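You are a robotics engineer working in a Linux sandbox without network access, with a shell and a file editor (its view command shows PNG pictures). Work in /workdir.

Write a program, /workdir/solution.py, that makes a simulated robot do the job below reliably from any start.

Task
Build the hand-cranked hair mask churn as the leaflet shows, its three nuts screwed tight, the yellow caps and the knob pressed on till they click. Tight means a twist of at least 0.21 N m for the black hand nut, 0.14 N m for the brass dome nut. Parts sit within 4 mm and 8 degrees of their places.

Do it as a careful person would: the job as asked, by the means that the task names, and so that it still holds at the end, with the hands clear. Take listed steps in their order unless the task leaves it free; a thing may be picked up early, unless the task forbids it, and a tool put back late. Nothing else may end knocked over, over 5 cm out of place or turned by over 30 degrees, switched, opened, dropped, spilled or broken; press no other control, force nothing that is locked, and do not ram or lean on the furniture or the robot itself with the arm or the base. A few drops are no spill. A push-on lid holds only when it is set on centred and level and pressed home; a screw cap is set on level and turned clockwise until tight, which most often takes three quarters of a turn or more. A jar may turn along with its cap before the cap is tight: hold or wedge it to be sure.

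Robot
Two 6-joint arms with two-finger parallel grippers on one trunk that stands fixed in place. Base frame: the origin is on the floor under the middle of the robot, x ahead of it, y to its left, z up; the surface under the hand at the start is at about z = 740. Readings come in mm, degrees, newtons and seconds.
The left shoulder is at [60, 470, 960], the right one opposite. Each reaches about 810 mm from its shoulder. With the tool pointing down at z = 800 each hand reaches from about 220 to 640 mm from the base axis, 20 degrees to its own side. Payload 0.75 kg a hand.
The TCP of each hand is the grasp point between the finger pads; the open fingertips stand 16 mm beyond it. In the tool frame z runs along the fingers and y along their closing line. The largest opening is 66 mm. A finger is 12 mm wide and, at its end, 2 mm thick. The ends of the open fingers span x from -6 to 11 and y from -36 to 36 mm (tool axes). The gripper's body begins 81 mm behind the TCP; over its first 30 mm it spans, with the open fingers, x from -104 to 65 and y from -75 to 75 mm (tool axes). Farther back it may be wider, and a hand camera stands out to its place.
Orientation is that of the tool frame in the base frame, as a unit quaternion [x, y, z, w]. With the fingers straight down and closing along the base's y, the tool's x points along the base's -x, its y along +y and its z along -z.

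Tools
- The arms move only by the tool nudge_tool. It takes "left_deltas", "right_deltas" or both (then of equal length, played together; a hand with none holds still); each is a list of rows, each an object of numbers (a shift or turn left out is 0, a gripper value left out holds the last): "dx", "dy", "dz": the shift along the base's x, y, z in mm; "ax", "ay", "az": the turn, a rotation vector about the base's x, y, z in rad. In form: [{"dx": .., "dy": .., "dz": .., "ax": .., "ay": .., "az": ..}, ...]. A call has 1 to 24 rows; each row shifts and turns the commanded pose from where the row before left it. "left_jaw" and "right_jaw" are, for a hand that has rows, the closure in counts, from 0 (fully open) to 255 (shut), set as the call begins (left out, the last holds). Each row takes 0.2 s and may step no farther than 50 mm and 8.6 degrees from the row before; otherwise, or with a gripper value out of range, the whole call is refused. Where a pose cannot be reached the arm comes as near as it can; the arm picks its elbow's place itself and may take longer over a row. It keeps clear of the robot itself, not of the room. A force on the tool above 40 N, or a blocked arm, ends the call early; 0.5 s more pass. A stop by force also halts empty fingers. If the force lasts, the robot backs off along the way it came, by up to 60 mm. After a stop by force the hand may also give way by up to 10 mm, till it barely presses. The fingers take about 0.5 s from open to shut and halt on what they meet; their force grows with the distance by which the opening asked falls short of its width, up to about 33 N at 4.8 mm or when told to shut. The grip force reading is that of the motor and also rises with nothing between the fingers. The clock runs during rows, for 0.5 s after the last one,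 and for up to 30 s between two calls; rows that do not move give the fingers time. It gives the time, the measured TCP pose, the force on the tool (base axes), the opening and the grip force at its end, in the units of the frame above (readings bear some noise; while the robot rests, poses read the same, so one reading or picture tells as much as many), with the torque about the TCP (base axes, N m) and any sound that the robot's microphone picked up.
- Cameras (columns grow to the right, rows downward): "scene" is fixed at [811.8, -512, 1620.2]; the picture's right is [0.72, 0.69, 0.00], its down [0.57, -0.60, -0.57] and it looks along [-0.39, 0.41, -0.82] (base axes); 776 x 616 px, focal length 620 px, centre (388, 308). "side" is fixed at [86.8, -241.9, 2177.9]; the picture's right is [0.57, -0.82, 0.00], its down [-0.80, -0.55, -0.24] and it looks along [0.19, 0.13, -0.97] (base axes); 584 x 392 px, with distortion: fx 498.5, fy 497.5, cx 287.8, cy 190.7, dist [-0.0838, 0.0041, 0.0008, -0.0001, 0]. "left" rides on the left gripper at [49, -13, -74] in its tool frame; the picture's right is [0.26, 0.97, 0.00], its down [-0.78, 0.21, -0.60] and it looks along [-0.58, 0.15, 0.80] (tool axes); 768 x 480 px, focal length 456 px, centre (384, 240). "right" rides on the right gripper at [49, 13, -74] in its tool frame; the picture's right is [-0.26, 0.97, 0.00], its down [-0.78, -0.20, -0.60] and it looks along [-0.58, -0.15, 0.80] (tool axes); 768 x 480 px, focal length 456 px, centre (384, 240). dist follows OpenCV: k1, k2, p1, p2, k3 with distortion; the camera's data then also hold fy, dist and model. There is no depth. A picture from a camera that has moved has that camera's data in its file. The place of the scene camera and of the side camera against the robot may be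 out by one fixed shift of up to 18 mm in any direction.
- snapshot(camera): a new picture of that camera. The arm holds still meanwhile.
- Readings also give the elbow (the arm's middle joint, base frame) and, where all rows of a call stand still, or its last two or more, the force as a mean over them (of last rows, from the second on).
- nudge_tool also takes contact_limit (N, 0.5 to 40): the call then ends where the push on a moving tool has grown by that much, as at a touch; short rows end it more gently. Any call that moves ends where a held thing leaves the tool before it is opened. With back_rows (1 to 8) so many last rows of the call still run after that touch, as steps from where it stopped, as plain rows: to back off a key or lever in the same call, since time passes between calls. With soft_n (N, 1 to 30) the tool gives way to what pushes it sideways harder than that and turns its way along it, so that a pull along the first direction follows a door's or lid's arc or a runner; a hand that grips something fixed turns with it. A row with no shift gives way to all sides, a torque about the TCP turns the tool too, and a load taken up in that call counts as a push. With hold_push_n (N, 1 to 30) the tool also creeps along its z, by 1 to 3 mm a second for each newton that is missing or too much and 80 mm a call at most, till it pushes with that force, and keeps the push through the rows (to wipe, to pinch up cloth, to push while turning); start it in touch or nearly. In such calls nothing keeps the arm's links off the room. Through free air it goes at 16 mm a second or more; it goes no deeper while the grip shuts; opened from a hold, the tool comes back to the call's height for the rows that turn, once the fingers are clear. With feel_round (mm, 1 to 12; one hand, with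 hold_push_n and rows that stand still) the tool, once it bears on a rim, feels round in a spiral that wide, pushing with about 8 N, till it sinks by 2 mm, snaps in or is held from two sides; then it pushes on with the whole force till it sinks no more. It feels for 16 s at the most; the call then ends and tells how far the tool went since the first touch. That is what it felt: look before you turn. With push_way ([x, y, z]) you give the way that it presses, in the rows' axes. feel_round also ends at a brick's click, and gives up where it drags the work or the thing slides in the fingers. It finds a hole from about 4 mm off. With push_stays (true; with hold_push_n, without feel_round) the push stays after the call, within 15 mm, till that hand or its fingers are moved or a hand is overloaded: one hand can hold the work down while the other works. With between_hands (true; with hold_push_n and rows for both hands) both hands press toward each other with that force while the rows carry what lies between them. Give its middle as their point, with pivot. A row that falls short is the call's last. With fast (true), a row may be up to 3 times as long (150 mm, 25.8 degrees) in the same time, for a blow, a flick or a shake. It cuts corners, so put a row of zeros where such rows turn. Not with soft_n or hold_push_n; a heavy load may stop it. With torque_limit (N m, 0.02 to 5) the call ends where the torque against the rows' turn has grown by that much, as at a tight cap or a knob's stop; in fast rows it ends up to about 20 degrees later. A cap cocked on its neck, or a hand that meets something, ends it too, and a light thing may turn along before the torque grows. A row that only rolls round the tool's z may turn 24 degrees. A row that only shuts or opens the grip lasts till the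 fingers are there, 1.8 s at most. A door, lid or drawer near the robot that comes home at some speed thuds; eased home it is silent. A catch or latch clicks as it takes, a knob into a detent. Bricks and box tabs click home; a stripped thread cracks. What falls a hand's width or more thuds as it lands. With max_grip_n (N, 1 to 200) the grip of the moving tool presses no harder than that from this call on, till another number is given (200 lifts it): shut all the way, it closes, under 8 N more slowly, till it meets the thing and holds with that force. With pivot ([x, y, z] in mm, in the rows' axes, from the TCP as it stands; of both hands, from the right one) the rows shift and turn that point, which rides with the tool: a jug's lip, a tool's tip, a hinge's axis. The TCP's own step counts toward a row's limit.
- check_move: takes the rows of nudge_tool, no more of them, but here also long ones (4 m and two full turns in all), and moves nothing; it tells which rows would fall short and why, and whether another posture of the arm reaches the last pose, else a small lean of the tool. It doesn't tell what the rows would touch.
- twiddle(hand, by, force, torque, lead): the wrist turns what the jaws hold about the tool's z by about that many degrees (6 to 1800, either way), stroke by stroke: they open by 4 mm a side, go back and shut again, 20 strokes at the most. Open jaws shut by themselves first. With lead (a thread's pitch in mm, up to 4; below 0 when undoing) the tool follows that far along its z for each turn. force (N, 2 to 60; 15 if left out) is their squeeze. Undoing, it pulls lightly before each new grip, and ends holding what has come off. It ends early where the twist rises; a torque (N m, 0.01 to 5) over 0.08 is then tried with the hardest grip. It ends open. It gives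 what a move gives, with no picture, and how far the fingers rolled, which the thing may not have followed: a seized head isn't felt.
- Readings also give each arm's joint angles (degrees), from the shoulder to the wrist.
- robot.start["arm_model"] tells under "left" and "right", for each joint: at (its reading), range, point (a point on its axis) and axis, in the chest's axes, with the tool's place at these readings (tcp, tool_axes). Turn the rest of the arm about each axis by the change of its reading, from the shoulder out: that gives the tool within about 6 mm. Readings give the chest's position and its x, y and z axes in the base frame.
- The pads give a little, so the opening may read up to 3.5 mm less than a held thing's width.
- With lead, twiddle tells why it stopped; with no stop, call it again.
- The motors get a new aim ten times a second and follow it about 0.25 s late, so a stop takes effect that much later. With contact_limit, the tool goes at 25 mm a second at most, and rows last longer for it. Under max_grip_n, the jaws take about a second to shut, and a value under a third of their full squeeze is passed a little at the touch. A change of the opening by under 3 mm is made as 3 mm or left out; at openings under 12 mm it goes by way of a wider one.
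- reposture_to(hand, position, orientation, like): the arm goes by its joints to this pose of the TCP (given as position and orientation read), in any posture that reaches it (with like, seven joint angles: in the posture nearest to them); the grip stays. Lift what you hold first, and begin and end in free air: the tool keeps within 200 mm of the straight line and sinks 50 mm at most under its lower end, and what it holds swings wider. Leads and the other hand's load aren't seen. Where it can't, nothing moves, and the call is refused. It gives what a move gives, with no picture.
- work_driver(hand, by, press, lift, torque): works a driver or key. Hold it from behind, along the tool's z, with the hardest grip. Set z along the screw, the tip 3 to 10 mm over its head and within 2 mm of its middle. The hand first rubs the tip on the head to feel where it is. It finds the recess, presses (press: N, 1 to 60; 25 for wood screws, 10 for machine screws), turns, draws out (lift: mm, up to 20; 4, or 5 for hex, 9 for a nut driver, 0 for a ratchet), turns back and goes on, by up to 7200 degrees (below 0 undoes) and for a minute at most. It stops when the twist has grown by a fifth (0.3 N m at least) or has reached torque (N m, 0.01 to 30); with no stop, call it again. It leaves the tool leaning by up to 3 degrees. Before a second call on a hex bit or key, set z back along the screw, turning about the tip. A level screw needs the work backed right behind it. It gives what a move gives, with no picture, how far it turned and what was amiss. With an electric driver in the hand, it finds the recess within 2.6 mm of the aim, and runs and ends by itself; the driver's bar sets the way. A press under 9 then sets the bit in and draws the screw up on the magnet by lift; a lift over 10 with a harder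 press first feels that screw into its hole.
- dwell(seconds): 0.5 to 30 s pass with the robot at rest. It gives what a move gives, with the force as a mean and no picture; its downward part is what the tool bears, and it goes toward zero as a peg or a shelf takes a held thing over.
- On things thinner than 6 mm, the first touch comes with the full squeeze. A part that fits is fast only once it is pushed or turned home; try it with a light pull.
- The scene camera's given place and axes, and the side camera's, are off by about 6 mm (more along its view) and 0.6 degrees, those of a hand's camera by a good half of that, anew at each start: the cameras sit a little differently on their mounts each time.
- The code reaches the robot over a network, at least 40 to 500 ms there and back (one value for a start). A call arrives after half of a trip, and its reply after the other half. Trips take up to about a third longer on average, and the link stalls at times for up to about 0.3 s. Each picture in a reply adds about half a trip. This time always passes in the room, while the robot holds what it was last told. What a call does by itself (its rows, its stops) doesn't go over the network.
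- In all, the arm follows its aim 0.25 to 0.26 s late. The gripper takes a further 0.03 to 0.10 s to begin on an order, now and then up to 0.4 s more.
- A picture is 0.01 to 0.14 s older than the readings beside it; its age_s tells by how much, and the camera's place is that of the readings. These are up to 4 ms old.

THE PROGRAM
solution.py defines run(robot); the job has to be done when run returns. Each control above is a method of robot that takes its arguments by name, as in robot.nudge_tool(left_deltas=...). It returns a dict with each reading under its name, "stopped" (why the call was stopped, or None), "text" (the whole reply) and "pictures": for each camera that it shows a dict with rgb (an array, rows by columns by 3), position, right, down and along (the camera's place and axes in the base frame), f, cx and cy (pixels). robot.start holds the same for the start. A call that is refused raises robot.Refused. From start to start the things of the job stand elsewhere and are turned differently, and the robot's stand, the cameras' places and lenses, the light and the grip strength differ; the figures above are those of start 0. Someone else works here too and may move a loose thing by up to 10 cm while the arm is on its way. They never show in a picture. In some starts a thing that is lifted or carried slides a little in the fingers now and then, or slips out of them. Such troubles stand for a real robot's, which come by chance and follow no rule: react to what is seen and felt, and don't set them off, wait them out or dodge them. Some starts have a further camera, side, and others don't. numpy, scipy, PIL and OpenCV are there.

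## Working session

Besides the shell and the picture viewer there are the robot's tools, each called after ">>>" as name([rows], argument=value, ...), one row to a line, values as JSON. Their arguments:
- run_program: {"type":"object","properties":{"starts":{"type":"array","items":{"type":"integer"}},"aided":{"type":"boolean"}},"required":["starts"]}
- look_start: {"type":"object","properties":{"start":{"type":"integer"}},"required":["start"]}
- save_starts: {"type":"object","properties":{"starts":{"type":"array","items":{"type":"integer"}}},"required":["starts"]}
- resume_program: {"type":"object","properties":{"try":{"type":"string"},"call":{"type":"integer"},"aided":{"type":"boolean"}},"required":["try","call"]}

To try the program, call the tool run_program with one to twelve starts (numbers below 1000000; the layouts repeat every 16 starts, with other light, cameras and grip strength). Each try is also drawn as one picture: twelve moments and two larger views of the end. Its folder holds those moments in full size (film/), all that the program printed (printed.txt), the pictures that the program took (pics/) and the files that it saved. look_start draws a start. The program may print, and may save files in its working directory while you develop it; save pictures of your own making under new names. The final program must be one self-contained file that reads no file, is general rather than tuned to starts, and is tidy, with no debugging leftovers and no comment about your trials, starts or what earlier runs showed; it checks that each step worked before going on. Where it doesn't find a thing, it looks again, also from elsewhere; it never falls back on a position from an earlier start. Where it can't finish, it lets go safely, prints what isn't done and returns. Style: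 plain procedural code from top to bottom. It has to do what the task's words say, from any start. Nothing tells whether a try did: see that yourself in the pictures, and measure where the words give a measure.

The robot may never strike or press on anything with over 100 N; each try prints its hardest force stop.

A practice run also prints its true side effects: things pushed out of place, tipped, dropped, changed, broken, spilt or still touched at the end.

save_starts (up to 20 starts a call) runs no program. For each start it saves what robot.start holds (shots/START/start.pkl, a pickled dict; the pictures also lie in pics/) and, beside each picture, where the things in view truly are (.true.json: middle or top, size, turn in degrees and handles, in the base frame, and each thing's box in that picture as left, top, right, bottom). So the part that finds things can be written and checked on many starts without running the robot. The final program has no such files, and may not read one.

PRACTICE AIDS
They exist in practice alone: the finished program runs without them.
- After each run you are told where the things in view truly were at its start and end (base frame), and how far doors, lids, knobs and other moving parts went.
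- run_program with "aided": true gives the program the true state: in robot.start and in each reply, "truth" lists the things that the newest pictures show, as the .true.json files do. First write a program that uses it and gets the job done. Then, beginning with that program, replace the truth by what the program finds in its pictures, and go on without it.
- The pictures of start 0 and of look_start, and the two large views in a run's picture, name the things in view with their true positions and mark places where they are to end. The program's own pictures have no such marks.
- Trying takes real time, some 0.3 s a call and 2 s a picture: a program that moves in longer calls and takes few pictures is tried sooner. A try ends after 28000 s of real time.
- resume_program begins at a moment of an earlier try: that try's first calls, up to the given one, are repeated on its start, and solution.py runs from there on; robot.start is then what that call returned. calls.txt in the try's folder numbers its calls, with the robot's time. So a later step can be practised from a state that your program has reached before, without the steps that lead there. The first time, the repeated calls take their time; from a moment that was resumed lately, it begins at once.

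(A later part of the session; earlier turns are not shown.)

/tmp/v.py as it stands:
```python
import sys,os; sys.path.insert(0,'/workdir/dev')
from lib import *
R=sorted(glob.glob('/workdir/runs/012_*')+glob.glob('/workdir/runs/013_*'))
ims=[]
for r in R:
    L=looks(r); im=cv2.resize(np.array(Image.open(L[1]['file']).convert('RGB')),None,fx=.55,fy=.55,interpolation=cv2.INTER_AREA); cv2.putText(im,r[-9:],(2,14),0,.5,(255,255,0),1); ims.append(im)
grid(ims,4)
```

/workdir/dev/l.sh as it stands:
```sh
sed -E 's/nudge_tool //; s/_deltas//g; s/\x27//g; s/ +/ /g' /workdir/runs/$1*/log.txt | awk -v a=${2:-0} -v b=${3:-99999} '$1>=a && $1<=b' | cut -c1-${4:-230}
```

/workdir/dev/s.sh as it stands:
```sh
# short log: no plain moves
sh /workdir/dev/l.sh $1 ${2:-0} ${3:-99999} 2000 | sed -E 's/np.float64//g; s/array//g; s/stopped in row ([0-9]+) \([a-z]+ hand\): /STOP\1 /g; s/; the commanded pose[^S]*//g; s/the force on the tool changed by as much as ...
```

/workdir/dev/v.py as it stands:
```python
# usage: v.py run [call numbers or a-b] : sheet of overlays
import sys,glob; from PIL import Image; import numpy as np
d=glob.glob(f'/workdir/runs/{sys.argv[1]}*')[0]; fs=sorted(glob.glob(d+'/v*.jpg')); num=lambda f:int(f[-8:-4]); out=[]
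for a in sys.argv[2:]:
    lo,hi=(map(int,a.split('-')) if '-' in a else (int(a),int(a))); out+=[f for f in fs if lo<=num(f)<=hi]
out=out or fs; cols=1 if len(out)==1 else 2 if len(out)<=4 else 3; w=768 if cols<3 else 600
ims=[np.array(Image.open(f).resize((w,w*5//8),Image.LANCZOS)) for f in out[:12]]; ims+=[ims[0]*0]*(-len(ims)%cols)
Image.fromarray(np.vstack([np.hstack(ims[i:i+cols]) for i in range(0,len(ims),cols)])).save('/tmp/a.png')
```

View /workdir/runs/031_start2/film.png

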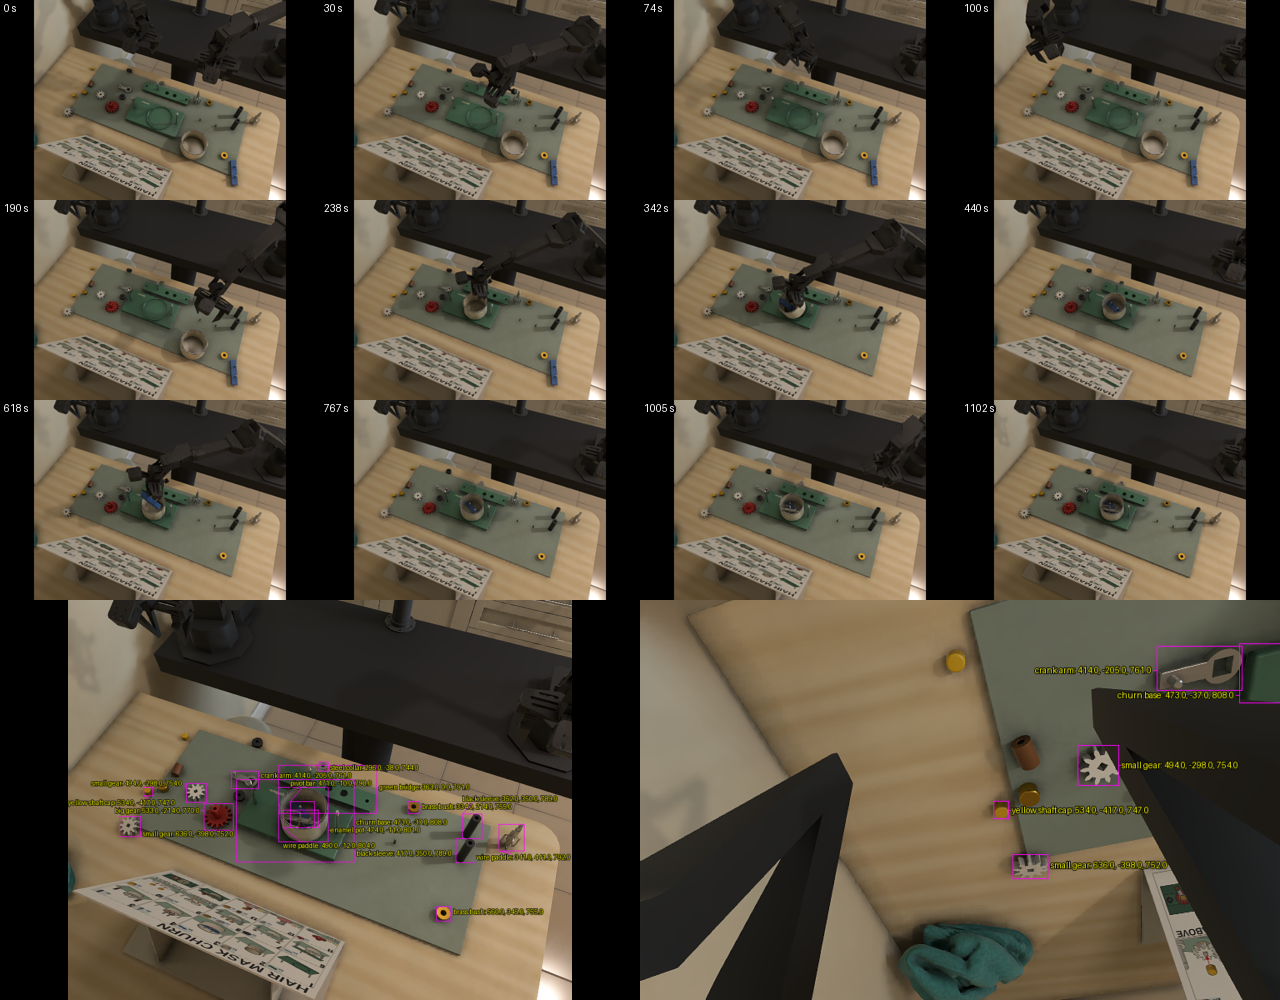

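```bash
cd /workdir; sh dev/s.sh 031_start2 46 170 220
```

```text
46 {mat: 0.0, bridge: 0.78, base: 0.69, sleeve: 0.87, sleeve 2: 0.85, big gear: 0.77, bar: 0.76, pot: 0.69, cap: 0.87, knob: 0.87, gear: 0.86, dome nut: 0.85, nut: 0.84, gear 2: 0.82, bush: 0.76, cap 2: 0.75, nut 2: 0.74
46 saved survey t=109
49 churn True ((0.69), 469) [ 0. 0.7 -0. ] [0.1 0.1 0. ] z -0.1
52 {left: 2, contact_limit: 15} t=151 l p=[489.6 110.1 807. ] F=[-2. 0.9 2.5] w=19.6 g=0.1 
55 churn True ((0.76), 404) [ 0.6 -1.2 0. ] [-0.1 -0.2 -0.3] z -0.0
58 {right: 3, contact_limit: 15} t=163 r p=[493.3 -89.8 804.2] F=[1. 0.6 0.5] w=20.4 g=0.1 
59 {left: 1, right: 1, max_grip_n: 200, left_jaw: 255, right_jaw: 255} t=164 l p=[490.2 111.2 804.8] F=[ 0.6 -0.7 3.4] w=7.6 g=33.0 r p=[492.9 -89.4 803.3] F=[-3.8 -3.9 2.4] w=7.6 g=33.1 
60 {left: 16, right: 16} t=168 l p=[456.3 76.7 806.1] F=[-6.9 6.6 -5.4] w=7.6 g=32.4 r p=[ 458.5 -123.3 803.5] F=[ 7.8 7.6 -7.4] w=7.6 g=33.3 
61 {left: 3, right: 3} t=170 l p=[459.5 74.2 810.2] F=[-5. 4.4 -8.3] w=7.6 g=33.3 r p=[ 461.3 -126.3 806.4] F=[ 0.3 1.3 -9. ] w=7.6 g=33.4 
62 {left: 2, right: 2} t=171 l p=[458.9 74.1 804.7] F=[ 0.5 -1.5 4.1] w=7.6 g=33.2 r p=[ 460.4 -126. 803.1] F=[0. 0.1 3.1] w=7.6 g=32.8 
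67 churn True ((0.69), 491) [-0.7 0.8 -0.2] [ 0.1 -0. 0.5] z -0.2
70 churn True ((0.76), 408) [ 0.2 -0.7 0.2] [-0.1 0. -0.1] z -0.1
70 slid [488.5 13.5 747.9] [458.5 -22.5 747.9] [457.2 -23.6 747.9] 570 592
70 plan pot 0.5 [(left, (0.5), tilt, 20, ([457.2, 1.4, 765.9]))]
73 part pot True 0.88 [-0.6 -0.1 0.2] [-0. 0.1 0. ] at [246.8 -99.9 -0. ] tool [-103.7 11.1 123.5]
79 {left: 2, contact_limit: 15} t=204 l p=[547.9 164. 810.1] F=[-1.1 1.5 1.9] w=18.5 g=0.1 
80 {left: 1, max_grip_n: 200, left_jaw: 255} t=205 l p=[547.9 162.2 810.1] F=[-1.1 0.5 5. ] w=2.8 g=33.3 
83 grip 0.49 [-2.3 1.4 -0.3] [-0.8 -1. 2. ]
83 churn True ((0.72), 257) [-0.5 1.1 -0.4] [0.1 0.1 0.1] z -0.4
87 hover 13 [-0.3 0.4 12.5]
88 grip 0.8 [-0.4 0.6 -0.6] [-0.8 0.3 1.7]
88 churn True ((0.75), 77) [-0.1 -0.2 0.1] [-0. 0. 0.] z -0.4
91 hover 13 [ 0.1 0.4 13.6]
92 grip 0.84 [ 0.1 0.2 -0.6] [-0.3 0.1 0.3]
92 aimed pot left [-0.1 0.7 14.1] mine [25.3 -0.1 67.1] yaw -135.1 tilt 0.6 true [26. 0. 67.] yaw -110.0 tilt 1 z [ 31. 103.] | host | cam [ 27.3 95.5 120. ]
93 {left: 7, contact_limit: 9} t=238 l p=[412.8 -31.4 828.8] F=[ 0.2 -1.3 0.5] w=2.8 g=33.5 
93 lower 0.5 True [-0.6 1.3 1.2] [ 0.2 -1.3 0.5]
98 churn True ((0.66), 822) [0.4 0.8 0.4] [-0.2 -0.1 -0.1] z -0.0
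98 part pot True 0.79 [-0.3 0.7 -0.2] [ 0.3 0.2 -0. ] at [25.7 0.3 17.8] tool [-30.4 -24. 105.2]
98 verify pot 0.79 mine [25. 0. 53.] yaw -135.1 tilt 0.0 true [27. 0. 53.] yaw -110.0 tilt 0 z [18. 88.]
98 saved 0 t=243
98 plan bar 1.7 [(left, (1.7), tilt, 20, ([457. , 3.3, 769.6]))]
101 part bar True 0.8 [-0. 0.4 -0.2] [ 0.1 -0.3 -0.3] at [ 435. -138.9 1.1] tool [-17.2 -50.4 63.2]
106 {left: 3, contact_limit: 15} t=260 l p=[621.8 410.6 789.1] F=[ 1.3 -0.8 2. ] w=17.9 g=0.0 
107 {left: 1, max_grip_n: 200, left_jaw: 255} t=261 l p=[621.3 411.1 788.5] F=[-3.3 0.6 3.3] w=4.5 g=32.4 
111 grip 0.77 [ 0.6 0.1 -0.4] [-0.1 0.3 -0.2]
111 churn True ((0.79), 253) [-0. 0.1 -0.6] [0.1 0.2 0.8] z -0.6
118 hover 74 [ 1.7 1.3 76.8]
119 grip 0.74 [-0.1 0. 0.2] [ 0. -0.1 -0. ]
119 churn True ((0.67), 298) [ 0.3 -0.1 0.1] [-0. -0. 0.] z -0.5
122 hover 74 [ 0.5 0.1 73.1]
123 grip 0.76 [-0. -0. 0.] [-0. -0. -0.]
123 aimed bar left [ 0.5 0.1 73.1] mine [ 24.6 -0. 114.8] yaw 179.9 tilt 0.2 true [ 27. 0. 115.] yaw 0.0 tilt 0 z [ 95. 135.] | host | cam [36.6 49.9 97.7]
124 {left: 16, contact_limit: 9} t=306 l p=[462.8 -26.3 875.3] F=[-4.9 5.7 -0.2] w=4.5 g=32.3 STOP6 contactSTOP6 contact
125 {left: 16, contact_limit: 9} t=308 l p=[464. -27.8 875.1] F=[-2.5 2. 1.1] w=4.8 g=33.4 STOP3 contactSTOP3 contact
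125 lower 0.5 False [ 3.7 5.8 63. ] [-2.5 2. 1.1]
126 grip 0.22 [ 0.7 -0.1 0.2] [ 0.1 -0.2 -0.5]
127 {left: 2, hold_push_n: 8, push_way: [0, 0, -1], feel_round: 4} t=316 l p=[463.6 -33.6 869.9] F=[-3. 2.3 3.3] w=5.0 g=33.3 STOP2 it sank and bears again, or is held from two sidesSTOP2 it sank and bears again, or is h
127 felt [21.7 -5.4 84.3] -> [14.8 -5.5 78.4]
128 {left: 13, contact_limit: 9} t=318 l p=[463.9 -35.1 865.3] F=[-5.3 6.1 -1.8] w=4.5 g=32.7 STOP3 contactSTOP3 contact
129 {left: 13, contact_limit: 9} t=321 l p=[468.7 -34.3 855.5] F=[-1.5 3. -0.1] w=4.5 g=33.5 STOP6 contactSTOP6 contact
130 {left: 19, contact_limit: 9} t=323 l p=[470.9 -33.5 855. ] F=[-1.6 1.9 0.3] w=4.5 g=32.6 STOP4 contactSTOP4 contact
130 lower 0.5 False [11.6 12.8 41.2] [-1.6 1.9 0.3]
131 grip 0.17 [-0. 0.2 -0.1] [-0. 0. 0.1]
132 {left: 2, hold_push_n: 8, push_way: [0, 0, -1], feel_round: 4} t=342 l p=[472.2 -34.5 852.6] F=[ 1.5 -4.9 9.4] w=4.5 g=33.1 the left tool went since the first touch: [-0.3, -0.2, -2.5]
132 felt [ 13.5 -12.9 63. ] -> [ 11.5 -14.7 59.9]
133 {left: 17, contact_limit: 9} t=344 l p=[472.2 -34.7 852.7] F=[-1.3 0.8 2.6] w=4.5 g=33.0 STOP1 contactSTOP1 contact
133 lower 0.5 False [14. 15.2 38.6] [-1.3 0.8 2.6]
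134 grip 0.24 [-0.2 0.1 0.1] [-0. -0.3 -0.1]
135 {left: 2, hold_push_n: 8, push_way: [0, 0, -1], feel_round: 4} t=363 l p=[473.8 -37.1 851.4] F=[ 2.8 -6.3 9.3] w=4.5 g=32.6 the left tool went since the first touch: [0.2, -0.7, -1.9]
135 felt [ 10.9 -15.4 60.4] -> [ 7.1 -17.7 58.6]
136 {left: 17, contact_limit: 9} t=364 l p=[473.4 -36.8 851.4] F=[-0.1 -0.3 2.5] w=4.5 g=33.5 STOP2 contactSTOP2 contact
136 lower 0.5 False [17.6 17.1 36.2] [-0.1 -0.3 2.5]
140 grip 0.19 [ 0.3 0.5 -0.3] [0. 0.3 0.6]
140 churn True ((0.74), 246) [ 0.4 -0.3 0. ] [ 0.1 -0.1 -0.1] z -0.5
142 hover 74 [ 0.6 -0.1 73.1]
143 grip 0.2 [-0.3 0.1 -0.1] [ 0.1 -0.2 0.3]
143 churn False ((0.4), 289) [0. 0. 0.] [0. 0. 0.] z -0.5
143 aimed bar left [ 0.7 0.1 73.4] mine [ 24.3 0.1 115.1] yaw 179.9 tilt 0.4 true [ 24. -4. 115.] yaw -11.0 tilt 8 z [ 89. 142.] | host | cam [34.6 50.7 97.9]
144 {left: 16, contact_limit: 9} t=380 l p=[460.3 -29. 870.7] F=[-2.9 3.9 1.8] w=4.8 g=33.2 STOP6 contactSTOP6 contact
145 {left: 16, contact_limit: 9} t=381 l p=[460.6 -29.2 870.9] F=[0.5 0.5 1.3] w=4.8 g=32.8 STOP2 contactSTOP2 contact
145 lower 0.5 False [ 2.9 2.3 59.9] [0.5 0.5 1.3]
146 grip 0.2 [-0.3 0.3 -0.5] [-0.1 0.1 0.8]
147 {left: 2, hold_push_n: 8, push_way: [0, 0, -1], feel_round: 4} t=391 l p=[459.2 -25.8 837.1] F=[-6.4 6.9 0.6] w=4.5 g=33.0 STOP2 it sank and bears again, or is held from two sidesSTOP2 it sank and bears again, or is 
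147 felt [22.2 -2.6 82.1] -> [27.2 -0.9 49.1]
148 {left: 13, contact_limit: 9} t=392 l p=[459.2 -25.8 836.9] F=[-3.4 5. 0.9] w=4.5 g=33.0 STOP1 contactSTOP1 contact
148 lower 0.5 False [-2. 1.1 27.4] [-3.4 5. 0.9]
149 grip 0.17 [-0.6 -0.1 -0.6] [-0. 0.1 0.4]
150 {left: 2, hold_push_n: 8, push_way: [0, 0, -1], feel_round: 4} t=402 l p=[455.1 -23.5 829.4] F=[-4.5 4.9 0.1] w=4.5 g=32.5 STOP2 it sank and bears again, or is held from two sidesSTOP2 it sank and bears again, or is 
150 felt [26.6 -1.2 49.9] -> [29.4 2.6 42.3]
151 {left: 10, contact_limit: 9} t=404 l p=[455.2 -23.6 829.4] F=[-1.5 3.2 1.7] w=4.5 g=32.9 STOP3 contactSTOP3 contact
151 lower 0.5 False [-4.4 -2.6 20.6] [-1.5 3.2 1.7]
152 grip 0.15 [ 0.2 -0.4 0.2] [ 0.1 -0.2 -0.6]
153 {left: 2, hold_push_n: 8, push_way: [0, 0, -1], feel_round: 4} t=417 l p=[447.1 -22.8 809.6] F=[ 2.1 -3.3 1.3] w=4.5 g=32.8 STOP2 it sank and bears again, or is held from two sidesSTOP2 it sank and bears again, or is
153 felt [29.3 3. 42.1] -> [31.2 10.6 23.1]
154 {left: 2, contact_limit: 9} t=418 l p=[447.3 -23. 809.3] F=[-2.7 3.1 5.1] w=4.5 g=32.7 
154 lower 0.5 True [ -6. -10.4 1. ] [-2.7 3.1 5.1]
159 shifted [ 2.6 -3.3 -0.5]
164 churn True ((0.7), 822) [ 3.5 -2.9 0.4] [ 0.1 0. -1.5] z -0.2
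164 part bar True 0.41 [-3.8 2.4 3.2] [-0.5 0.1 -3. ] at [27.4 3.9 24.9] tool [ -4.6 -45.2 84.8]
164 TROUBLE the bar does not sit in its place
167 plan bar 2.4 [(left, (2.4), tilt, 20, ([461.5, -0. , 769.6]))]
170 part bar True 0.4 [-7.1 1.1 0. ] [-0. -0. 0.1] at [28.4 10.9 24.9] tool [-30.9 -72.1 88.2]
```

```bash
cd /workdir; python3 dev/v.py 031_start2 119 123 126 131; grep -n "^12[3-6] " runs/031_start2/log.txt | cut -c1-400; tail -5 runs/031_start2/calls.txt | cut -c1-300; ls runs/031_start2 | head -20
```

```text
121:123 grip 0.76 [-0. -0.  0.] [-0. -0. -0.]
122:123 aimed bar left [ 0.5  0.1 73.1] mine [ 24.6  -0.  114.8] yaw 179.9 tilt 0.2 true [ 27.   0. 115.] yaw 0.0 tilt 0 z [ 95. 135.] | host  | cam [36.6 49.9 97.7]
123:124   nudge_tool {'left_deltas': 16, 'contact_limit': 9} t=306 l p=[462.8 -26.3 875.3] F=[-4.9  5.7 -0.2] w=4.5 g=32.3 stopped in row 6 (left hand): the force on the tool changed by as much as was asked; the commanded pose now lies on the row's line, as far along as the tool got stopped in row 6 (left hand): the force on the tool changed by as much as was asked; the commanded pose now lies on 
124:125   nudge_tool {'left_deltas': 16, 'contact_limit': 9} t=308 l p=[464.  -27.8 875.1] F=[-2.5  2.   1.1] w=4.8 g=33.4 stopped in row 3 (left hand): the force on the tool changed by as much as was asked; the commanded pose now lies on the row's line, as far along as the tool got stopped in row 3 (left hand): the force on the tool changed by as much as was asked; the commanded pose now lies on 
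125:125 lower 0.5 False [ 3.7  5.8 63. ] [-2.5  2.   1.1]
126:126 grip 0.22 [ 0.7 -0.1  0.2] [ 0.1 -0.2 -0.5]
415 1088.2 s snapshot
416 1094.1 s nudge_tool
417 1094.4 s snapshot
418 1100.3 s nudge_tool
419 1101.7 s nudge_tool
calls.txt
film
film.png
log.txt
looks.pkl
pics
printed.txt
solution.py
state_0.pkl
state_1.pkl
state_survey.pkl
v0049.jpg
v0055.jpg
v0067.jpg
v0070.jpg
v0073.jpg
v0083.jpg
v0088.jpg
v0092.jpg
v0098.jpg
```

View /tmp/a.png

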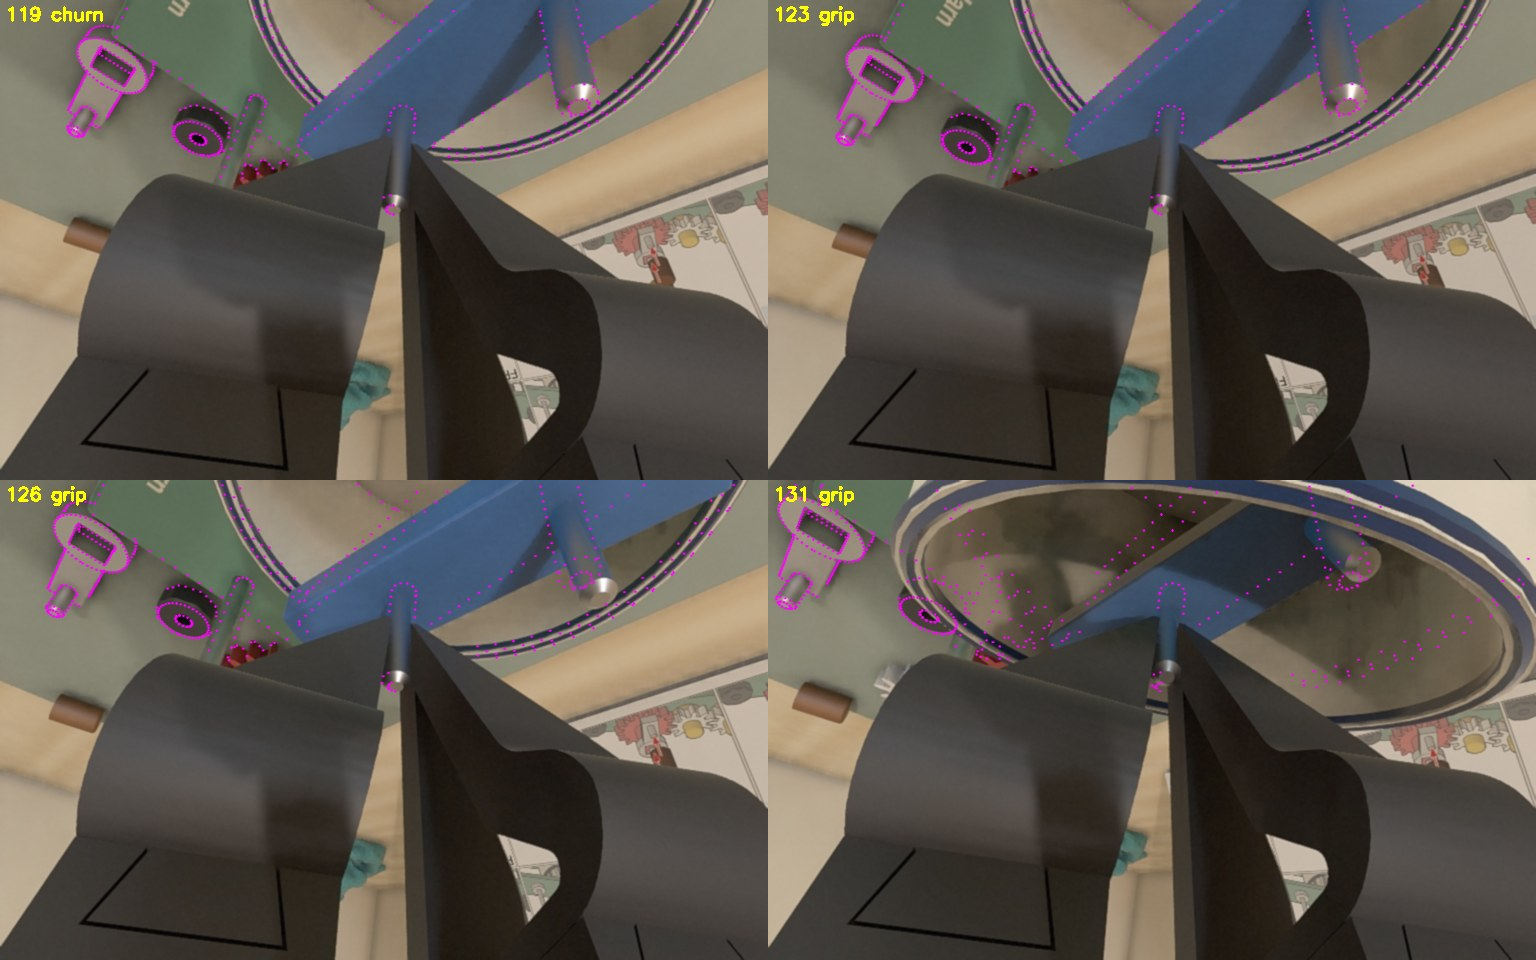

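```bash
cd /workdir; sh dev/s.sh 031_start5 268 425 200 | grep -v -E '^[0-9]+ (hover)' | cut -c1-190
```

```text
268 churn True ((0.71), 1211) [-1.4 -0.1 0.6] [ 0.1 -0.1 -0. ] z 0.4
268 part bridge True 0.75 [-0. -0.3 -0.3] [-0.3 -0. -0. ] at [-0.3 0. 99.7] tool [17.2 -6.5 94.5]
268 verify bridge 0.75 mine [ 0. 0. 135.5] yaw 0.1 tilt 0.0 true [ 0. 0. 135.] yaw 0.0 tilt 0 z [100. 171.]
268 saved 6 t=559
268 plan nut 0.5 [(right, (0.5), tilt, 0, ([ 457.9, -128.5, 856.3]))]
268 plan nut 2 5.9 [(right, (2.0), tilt, -25, ([ 280., -242., 740.])), (right, (0.9), tilt, 0, ([ 457.9, -128.5, 856.3]))]
272 part nut True 0.74 [-0.1 -0.7 0.4] [ 0. -0. 0.] at [-158.2 106.3 -0.1] tool [-10.4 -3.3 35.9]
275 {right: 3, contact_limit: 15} t=580 r p=[ 351. -181.3 767.3] F=[0.4 0.3 1.6] w=40.9 g=0.0 
276 {right: 1, max_grip_n: 200, right_jaw: 255} t=581 r p=[ 350.8 -181.2 767.1] F=[0. 1.1 5.5] w=28.8 g=33.1 
280 grip 0.76 [ 0.1 -0.1 -0.1] [ 0.1 -0. -0. ]
280 churn True ((0.65), 764) [ 1.4 -1.2 -0.3] [-0.1 -0.3 -0.1] z 0.1
284 grip 0.74 [ 0.1 0. -0.1] [ 0. 0.1 -0. ]
284 churn True ((0.66), 454) [-0.7 -0.1 -0. ] [0. 0. 0.1] z 0.1
284 aimed nut right [-0.1 -0.5 19.3] mine [-105.4 0.1 135.3] yaw -90.2 tilt 0.4 | host | cam [-26.9 45.7 97.5]
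285 {right: 7, contact_limit: 9} t=597 r p=[ 459. -130.7 882.6] F=[2.3 0.6 9. ] w=28.8 g=32.7 
285 lower 6 True [0.2 0.1 7.5] [2.3 0.6 9. ]
286 bear 3 [-104.9 -0.2 115.5] [3.5 3.5 9.9]
287 {right: 7, torque_limit: 0.15} t=601 r p=[ 458.7 -131.7 881.9] F=[-2.8 -2.4 6.2] w=28.8 g=33.3 
287 roll 149.1 [ 0. 0. 0.1 -0.2 0.2] M [0.07, 0.19, 0.04] tilt 0.4 
290 roll -299.6 [-0.1 0.2 0.2 -0. 0.2] M [0.14, -0.12, -0.02] tilt 0.8 
291 churn True ((0.77), 289) [0.5 0.4 0.3] [ 0.1 -0. -0.1] z 0.4
291 part nut True 0.74 [0.3 0. 0.3] [-0. -0. -1.] at [-104.7 -0.7 115.3] tool [ 2.5 1.6 15.3]
295 {right: 3, contact_limit: 15} t=612 r p=[ 459.8 -130.9 883.8] F=[1.6 0.6 2. ] w=37.8 g=0.1 
296 {right: 1, max_grip_n: 12, right_jaw: 255} t=613 r p=[ 458.6 -131.1 881.5] F=[0.2 0.1 3.3] w=28.2 g=9.8 
297 {right: 18, torque_limit: 0.12} t=618 r p=[ 458.8 -131.1 880.6] F=[-1.1 -1. 0.9] w=28.2 g=9.5 
297 roll 279.1 [ 0. 0.2 -0.2 -0.1 0.2] M [0.03, 0.11, 0.04] tilt 0.6 
299 roll -279.5 [-0.1 -0. 0.1 -0.1 0. ] M [-0.1, 0.09, 0.02] tilt 0.7 
300 churn True ((0.77), 311) [-0.5 -0.4 -0.1] [-0. 0.1 0.1] z 0.3
300 part nut True 0.75 [-0.1 -0.3 -1. ] [ 0. -0. -8.6] at [-104.7 -0.8 114.3] tool [ 0.3 1.2 17.9]
301 {right: 1, max_grip_n: 12, right_jaw: 255} t=624 r p=[ 458.3 -131.3 878.1] F=[-4.4 -2.7 0.3] w=29.1 g=9.7 
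302 {right: 18, torque_limit: 0.12} t=628 r p=[ 458.5 -131.4 877.6] F=[-3.6 -2.1 -0.1] w=29.1 g=10.0 
302 roll 279.8 [-0. 0. -0. -0. 0.] M [0.14, -0.12, 0.07] tilt 0.6 
304 roll -279.7 [ 0. -0. 0.2 -0.1 -0.1] M [-0.03, 0.03, 0.03] tilt 1.2 
305 churn True ((0.76), 286) [-0.2 0. -0.5] [-0.1 0. -0. ] z -0.1
305 part nut True 0.77 [-0.2 0.1 -1.2] [ 0. -0. -9.6] at [-104.7 -0.9 113.4] tool [ 1.9 1.7 15.3]
309 {right: 3, contact_limit: 15} t=638 r p=[ 460.6 -130.6 881.1] F=[1.6 0.8 1.5] w=38.1 g=0.0 
310 {right: 1, max_grip_n: 12, right_jaw: 255} t=640 r p=[ 458.5 -131.2 877.1] F=[-0.8 0.5 3.8] w=29.4 g=9.9 
311 {right: 18, torque_limit: 0.12} t=644 r p=[ 458.4 -131.4 876.1] F=[-3.3 -2.3 0.7] w=29.4 g=9.7 
311 roll 279.9 [ 0.1 -0.3 0.7 -0.4 -0.8] M [0.16, -0.07, 0.04] tilt 0.6 
313 roll -280.0 [-0.1 0.1 0.2 0.2 0. ] M [0.13, -0.03, 0.05] tilt 0.7 
314 churn True ((0.75), 289) [0. 0. 0.1] [-0. -0. 0.] z -0.0
314 part nut True 0.77 [ 0.1 0. -0.9] [ 0. -0.1 -9. ] at [-104.7 -0.9 112.5] tool [ 1. 2.5 14.3]
318 {right: 2, contact_limit: 15} t=654 r p=[ 460.5 -131.6 882.5] F=[1.2 0.8 2.6] w=38.4 g=0.1 
319 {right: 1, max_grip_n: 12, right_jaw: 255} t=656 r p=[ 460. -131.1 881. ] F=[4.7 4.2 5.4] w=28.5 g=9.8 
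320 {right: 18, torque_limit: 0.12} t=660 r p=[ 458.4 -129. 880. ] F=[ 2. 1.8 -0.3] w=28.2 g=9.4 
320 roll 279.2 [ 0.3 0.2 -0.1 0. 0.1] M [-0.1, 0.28, 0.02] tilt 0.3 
322 roll -279.7 [-0. 0. 0. -0.1 -0.6] M [-0.12, -0.01, 0.01] tilt 0.6 
323 churn True ((0.78), 317) [-0. 0.1 0.3] [ 0.1 0. -0.1] z 0.3
323 part nut True 0.72 [-0.1 -0. -0.7] [ 0. 0. -4.3] at [-104.7 -0.9 111.6] tool [-0.2 1. 18.3]
324 {right: 1, max_grip_n: 12, right_jaw: 255} t=666 r p=[ 458.4 -130.9 877.4] F=[1.1 2.3 1.1] w=28.5 g=10.3 
325 {right: 18, torque_limit: 0.12} t=671 r p=[ 458.5 -131.5 876.6] F=[ 1.6 -0.2 -0.4] w=28.5 g=9.7 
325 roll 279.4 [-0. 0.1 0.1 -0. -0.1] M [-0.05, 0.07, 0.04] tilt 0.6 
327 roll -279.0 [-0.2 0. 0.2 0. -0.4] M [0.06, -0.08, -0.02] tilt 0.7 
328 churn True ((0.76), 315) [ 0.3 -0.3 -0.2] [-0.1 0. -0.1] z 0.1
328 part nut True 0.72 [ 0.2 -0.2 -1.2] [ 0. 0. -9.8] at [-104.7 -0.9 110.5] tool [ 0. 1.6 17.4]
332 {right: 3, contact_limit: 15} t=681 r p=[ 460.7 -131.7 880. ] F=[0.8 1. 2.2] w=38.4 g=0.0 
333 {right: 1, max_grip_n: 12, right_jaw: 255} t=683 r p=[ 459.9 -130.9 878.6] F=[2.9 3.1 6.2] w=29.1 g=9.7 
334 {right: 18, torque_limit: 0.12} t=687 r p=[ 458.2 -129.4 877.7] F=[0.6 0.3 0.8] w=29.1 g=10.0 
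334 roll 279.2 [ 0.3 0.2 -0.1 -0.1 0.2] M [-0.09, 0.23, 0.04] tilt 0.3 
336 roll -279.5 [-0.2 0.1 0.2 0. -0.1] M [0.12, -0.1, 0.01] tilt 0.3 
337 churn True ((0.75), 327) [-0.1 0.5 0.1] [ 0. -0. 0.1] z 0.2
337 part nut True 0.71 [-0.1 0.4 -0.8] [ -0. 0. -10.4] at [-104.7 -0.9 109.6] tool [-0.8 0.9 17.9]
338 {right: 1, max_grip_n: 12, right_jaw: 255} t=693 r p=[ 458.5 -131.2 875.1] F=[-4. -2.5 -0.1] w=29.4 g=9.7 
339 {right: 18, torque_limit: 0.12} t=697 r p=[ 458.6 -131.3 874.2] F=[-3.3 -2.2 0.3] w=29.4 g=9.6 
339 roll 279.2 [ 0. 0.1 -0. -0.1 -0.1] M [0.17, 0.05, 0.03] tilt 0.3 
341 roll -279.0 [-0. 0. 0. -0.1 -0.2] M [0.01, -0.14, 0.04] tilt 0.5 
342 churn True ((0.77), 320) [-0.4 -0.3 -0.3] [-0. 0.1 -0. ] z -0.1
342 part nut True 0.7 [-0.3 -0.2 -1.3] [ 0. 0. -8.4] at [-104.7 -0.9 108.6] tool [-0.6 1. 17.5]
343 {right: 1, max_grip_n: 12, right_jaw: 255} t=703 r p=[ 458.1 -131.4 873.8] F=[0.9 1.1 2.4] w=28.2 g=10.1 
344 {right: 18, torque_limit: 0.12} t=705 r p=[ 457.6 -130.7 874. ] F=[-2.8 -1.9 -0.7] w=28.2 g=9.5 STOP7 the torque grew by the amount askedSTOP7 the torque grew by the amount asked
344 roll 73.1 [ 0.1 0. -0.1 0. 0.2] M [0.03, -0.15, -0.16] tilt 0.4 STOP7 the torque grew by the amount asked
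345 {right: 1, max_grip_n: 200, right_jaw: 255} t=706 r p=[ 457.7 -130.6 874. ] F=[-1.8 -1. 0.5] w=27.6 g=32.3 
346 {right: 24, torque_limit: 0.3} t=709 r p=[ 457.6 -130.5 874. ] F=[-4.2 -3.3 0.1] w=27.6 g=32.8 STOP7 the torque grew by the amount askedSTOP7 the torque grew by the amount asked
346 roll 2.6 [ 0.1 -0. 0.1 -0.1 -0.1] M [0.25, -0.53, -0.06] tilt 0.4 STOP7 the torque grew by the amount asked
350 churn True ((0.69), 1179) [ 0.1 -0.2 -0.1] [ 0.1 -0. -0.1] z -0.2
350 part nut True 0.66 [0.6 0.1 0.3] [-0. -0. 1.2] at [-104.9 -0.6 108.3] tool [-8.8 8.6 39.3]
350 verify nut 0.66 mine [-105. 0. 116.] yaw 60.6 tilt 0.0
350 saved 7 t=712
350 plan nut 2 8.1 [(right, (2.5), tilt, 15, ([330., 0., 748.])), (left, (2.6), tilt, 0, ([459.4, 80. , 855.9]))]
354 part nut 2 True 0.74 [-1. -0.6 -0.1] [ 0.9 0.8 -2.2] at [-218.6 163.7 -2.6] tool [16.6 3.7 35.7]
356 {right: 8} t=726 r p=[ 284.5 -240.5 782.1] F=[0.2 0.9 2.2] w=40.6 g=0.1 right hand out of reach, approached as far as the arm can: row 2 (row 2: the arm would meet the robots body; short
357 {right: 7} t=726 r p=[ 284.4 -240.7 781.9] F=[ 0.2 -0.2 1.9] w=40.6 g=0.1 right hand out of reach, approached as far as the arm can: row 1 (row 1: the arm would meet the robots body; sho
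358 {right: 7} t=727 r p=[ 284.3 -240.8 781.8] F=[0.2 0.1 1. ] w=40.6 g=0.1 right hand out of reach, approached as far as the arm can: row 1 (row 1: the arm would meet the robots body; short
359 {right: 7} t=728 r p=[ 284.2 -240.9 781.7] F=[0.5 0.8 1.3] w=40.6 g=0.1 right hand out of reach, approached as far as the arm can: row 1 (row 1: the arm would meet the robots body; short
362 {right: 5, contact_limit: 15} t=733 r p=[ 278.1 -243.4 779.3] F=[ 1.9 3.1 -0.8] w=40.6 g=0.1 right hand out of reach, approached as far as the arm can: row 3 (row 3: the arm would meet t
363 {right: 1, max_grip_n: 200, right_jaw: 255} t=734 r p=[ 277.8 -242.8 779.7] F=[ 1.7 0.4 -1. ] w=0.0 g=21.9 
363 TROUBLE the nut 2 is not between the fingers
378 found nut 2 0.64 [ 289. -241.4 750.7] tilt 32 was [ 288.4 -241.8 751.4]
378 plan nut 2 8.0 [(right, (2.3), tilt, 15, ([330., 0., 748.])), (left, (2.6), tilt, 0, ([459.4, 80. , 855.9]))]
381 part nut 2 True 0.77 [-0.7 -0. 0.3] [-0.8 -0.8 0.2] at [-218.1 163.9 -3.1] tool [16.9 -8.9 32. ]
383 {right: 8} t=781 r p=[ 284.2 -238.3 781.8] F=[1.3 1.1 2.6] w=40.9 g=0.0 right hand out of reach, approached as far as the arm can: row 2 (row 2: the arm would meet the robots body; short
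384 {right: 7} t=782 r p=[ 284.1 -238.5 781.6] F=[-0.1 0.9 2.5] w=40.9 g=0.0 right hand out of reach, approached as far as the arm can: row 1 (row 1: the arm would meet the robots body; shor
385 {right: 7} t=783 r p=[ 283.9 -238.6 781.5] F=[0.1 1.5 2. ] w=40.9 g=0.2 right hand out of reach, approached as far as the arm can: row 1 (row 1: the arm would meet the robots body; short
386 {right: 7} t=783 r p=[ 283.5 -239.2 780.7] F=[1.2 2.3 2.9] w=40.9 g=0.0 right hand out of reach, approached as far as the arm can: row 1 (row 1: the arm would meet the robots body; short
389 {right: 4, contact_limit: 15} t=788 r p=[ 276. -243.6 777.6] F=[ 0.8 3. -0.2] w=40.9 g=0.0 right hand out of reach, approached as far as the arm can: row 3 (row 3: the arm would meet the
390 {right: 1, max_grip_n: 200, right_jaw: 255} t=790 r p=[ 274.9 -243.8 777.5] F=[ 0.6 0.4 -1.2] w=0.0 g=19.0 
390 TROUBLE the nut 2 is not between the fingers
405 found nut 2 0.66 [ 288.7 -241.8 751.6] tilt 33 was [ 288.2 -241.4 750.9]
405 plan collar 0.2 [(right, (0.2), tilt, 10, ([457.9, -69.9, 855.8]))]
407 part collar True 0.74 [-0.5 -0.3 0.6] [ 0. -0.2 -0. ] at [-217.1 -37.4 0.6] tool [ 2.2 1.6 35.4]
410 {right: 2, contact_limit: 15} t=833 r p=[ 491.7 -242.1 766.2] F=[1.3 1.1 2.6] w=36.0 g=0.1 
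411 {right: 1, max_grip_n: 200, right_jaw: 255} t=834 r p=[ 492.2 -241.8 766. ] F=[0.8 0.9 6.8] w=22.3 g=33.3 
415 grip 0.82 [-0.3 -0.1 0.2] [-0. 0.2 0.1]
415 churn True ((0.77), 621) [-0.2 -0. -0. ] [-0. 0.2 -0. ] z -0.2
418 grip 0.83 [-0.1 0. 0.1] [ 0. -0. -0.]
418 churn True ((0.72), 546) [-0. 0.2 0.2] [ 0. -0. 0.] z 0.0
418 aimed collar right [-0.4 0. 69.4] mine [-45.1 0.4 181.4] yaw -74.5 tilt 0.2 true [-46. 0.2 181. ] yaw -39.0 tilt 0 z [177. 185.] | host | cam [-37.2 55.5 86.9]
419 {right: 16, contact_limit: 9} t=853 r p=[457.2 -72.1 874.4] F=[1.3 2.3 2.7] w=22.3 g=33.1 
419 lower 0.5 True [ 0. -1.3 0.6] [1.3 2.3 2.7]
424 churn True ((0.58), 900) [-0. -0.8 -0.2] [-0.1 -0.1 0. ] z -0.2
424 part collar True 0.86 [-0.2 -0.5 0.6] [ 0.2 -0.3 0. ] at [-45.5 0.2 108.6] tool [ 3.2 1.9 37.5]
424 verify collar 0.86 mine [-45. -0. 112.] yaw -74.9 tilt 0.0 true [-46. 0.2 112. ] yaw -39.0 tilt 0 z [108. 116.]
424 saved 9 t=857
424 plan bush 3.1 [(left, (3.1), tilt, 30, ([458.3, -20.3, 849.3]))]
424 plan bush 2 2.4 [(left, (2.4), tilt, 30, ([458.3, -20.3, 849.3]))]
```

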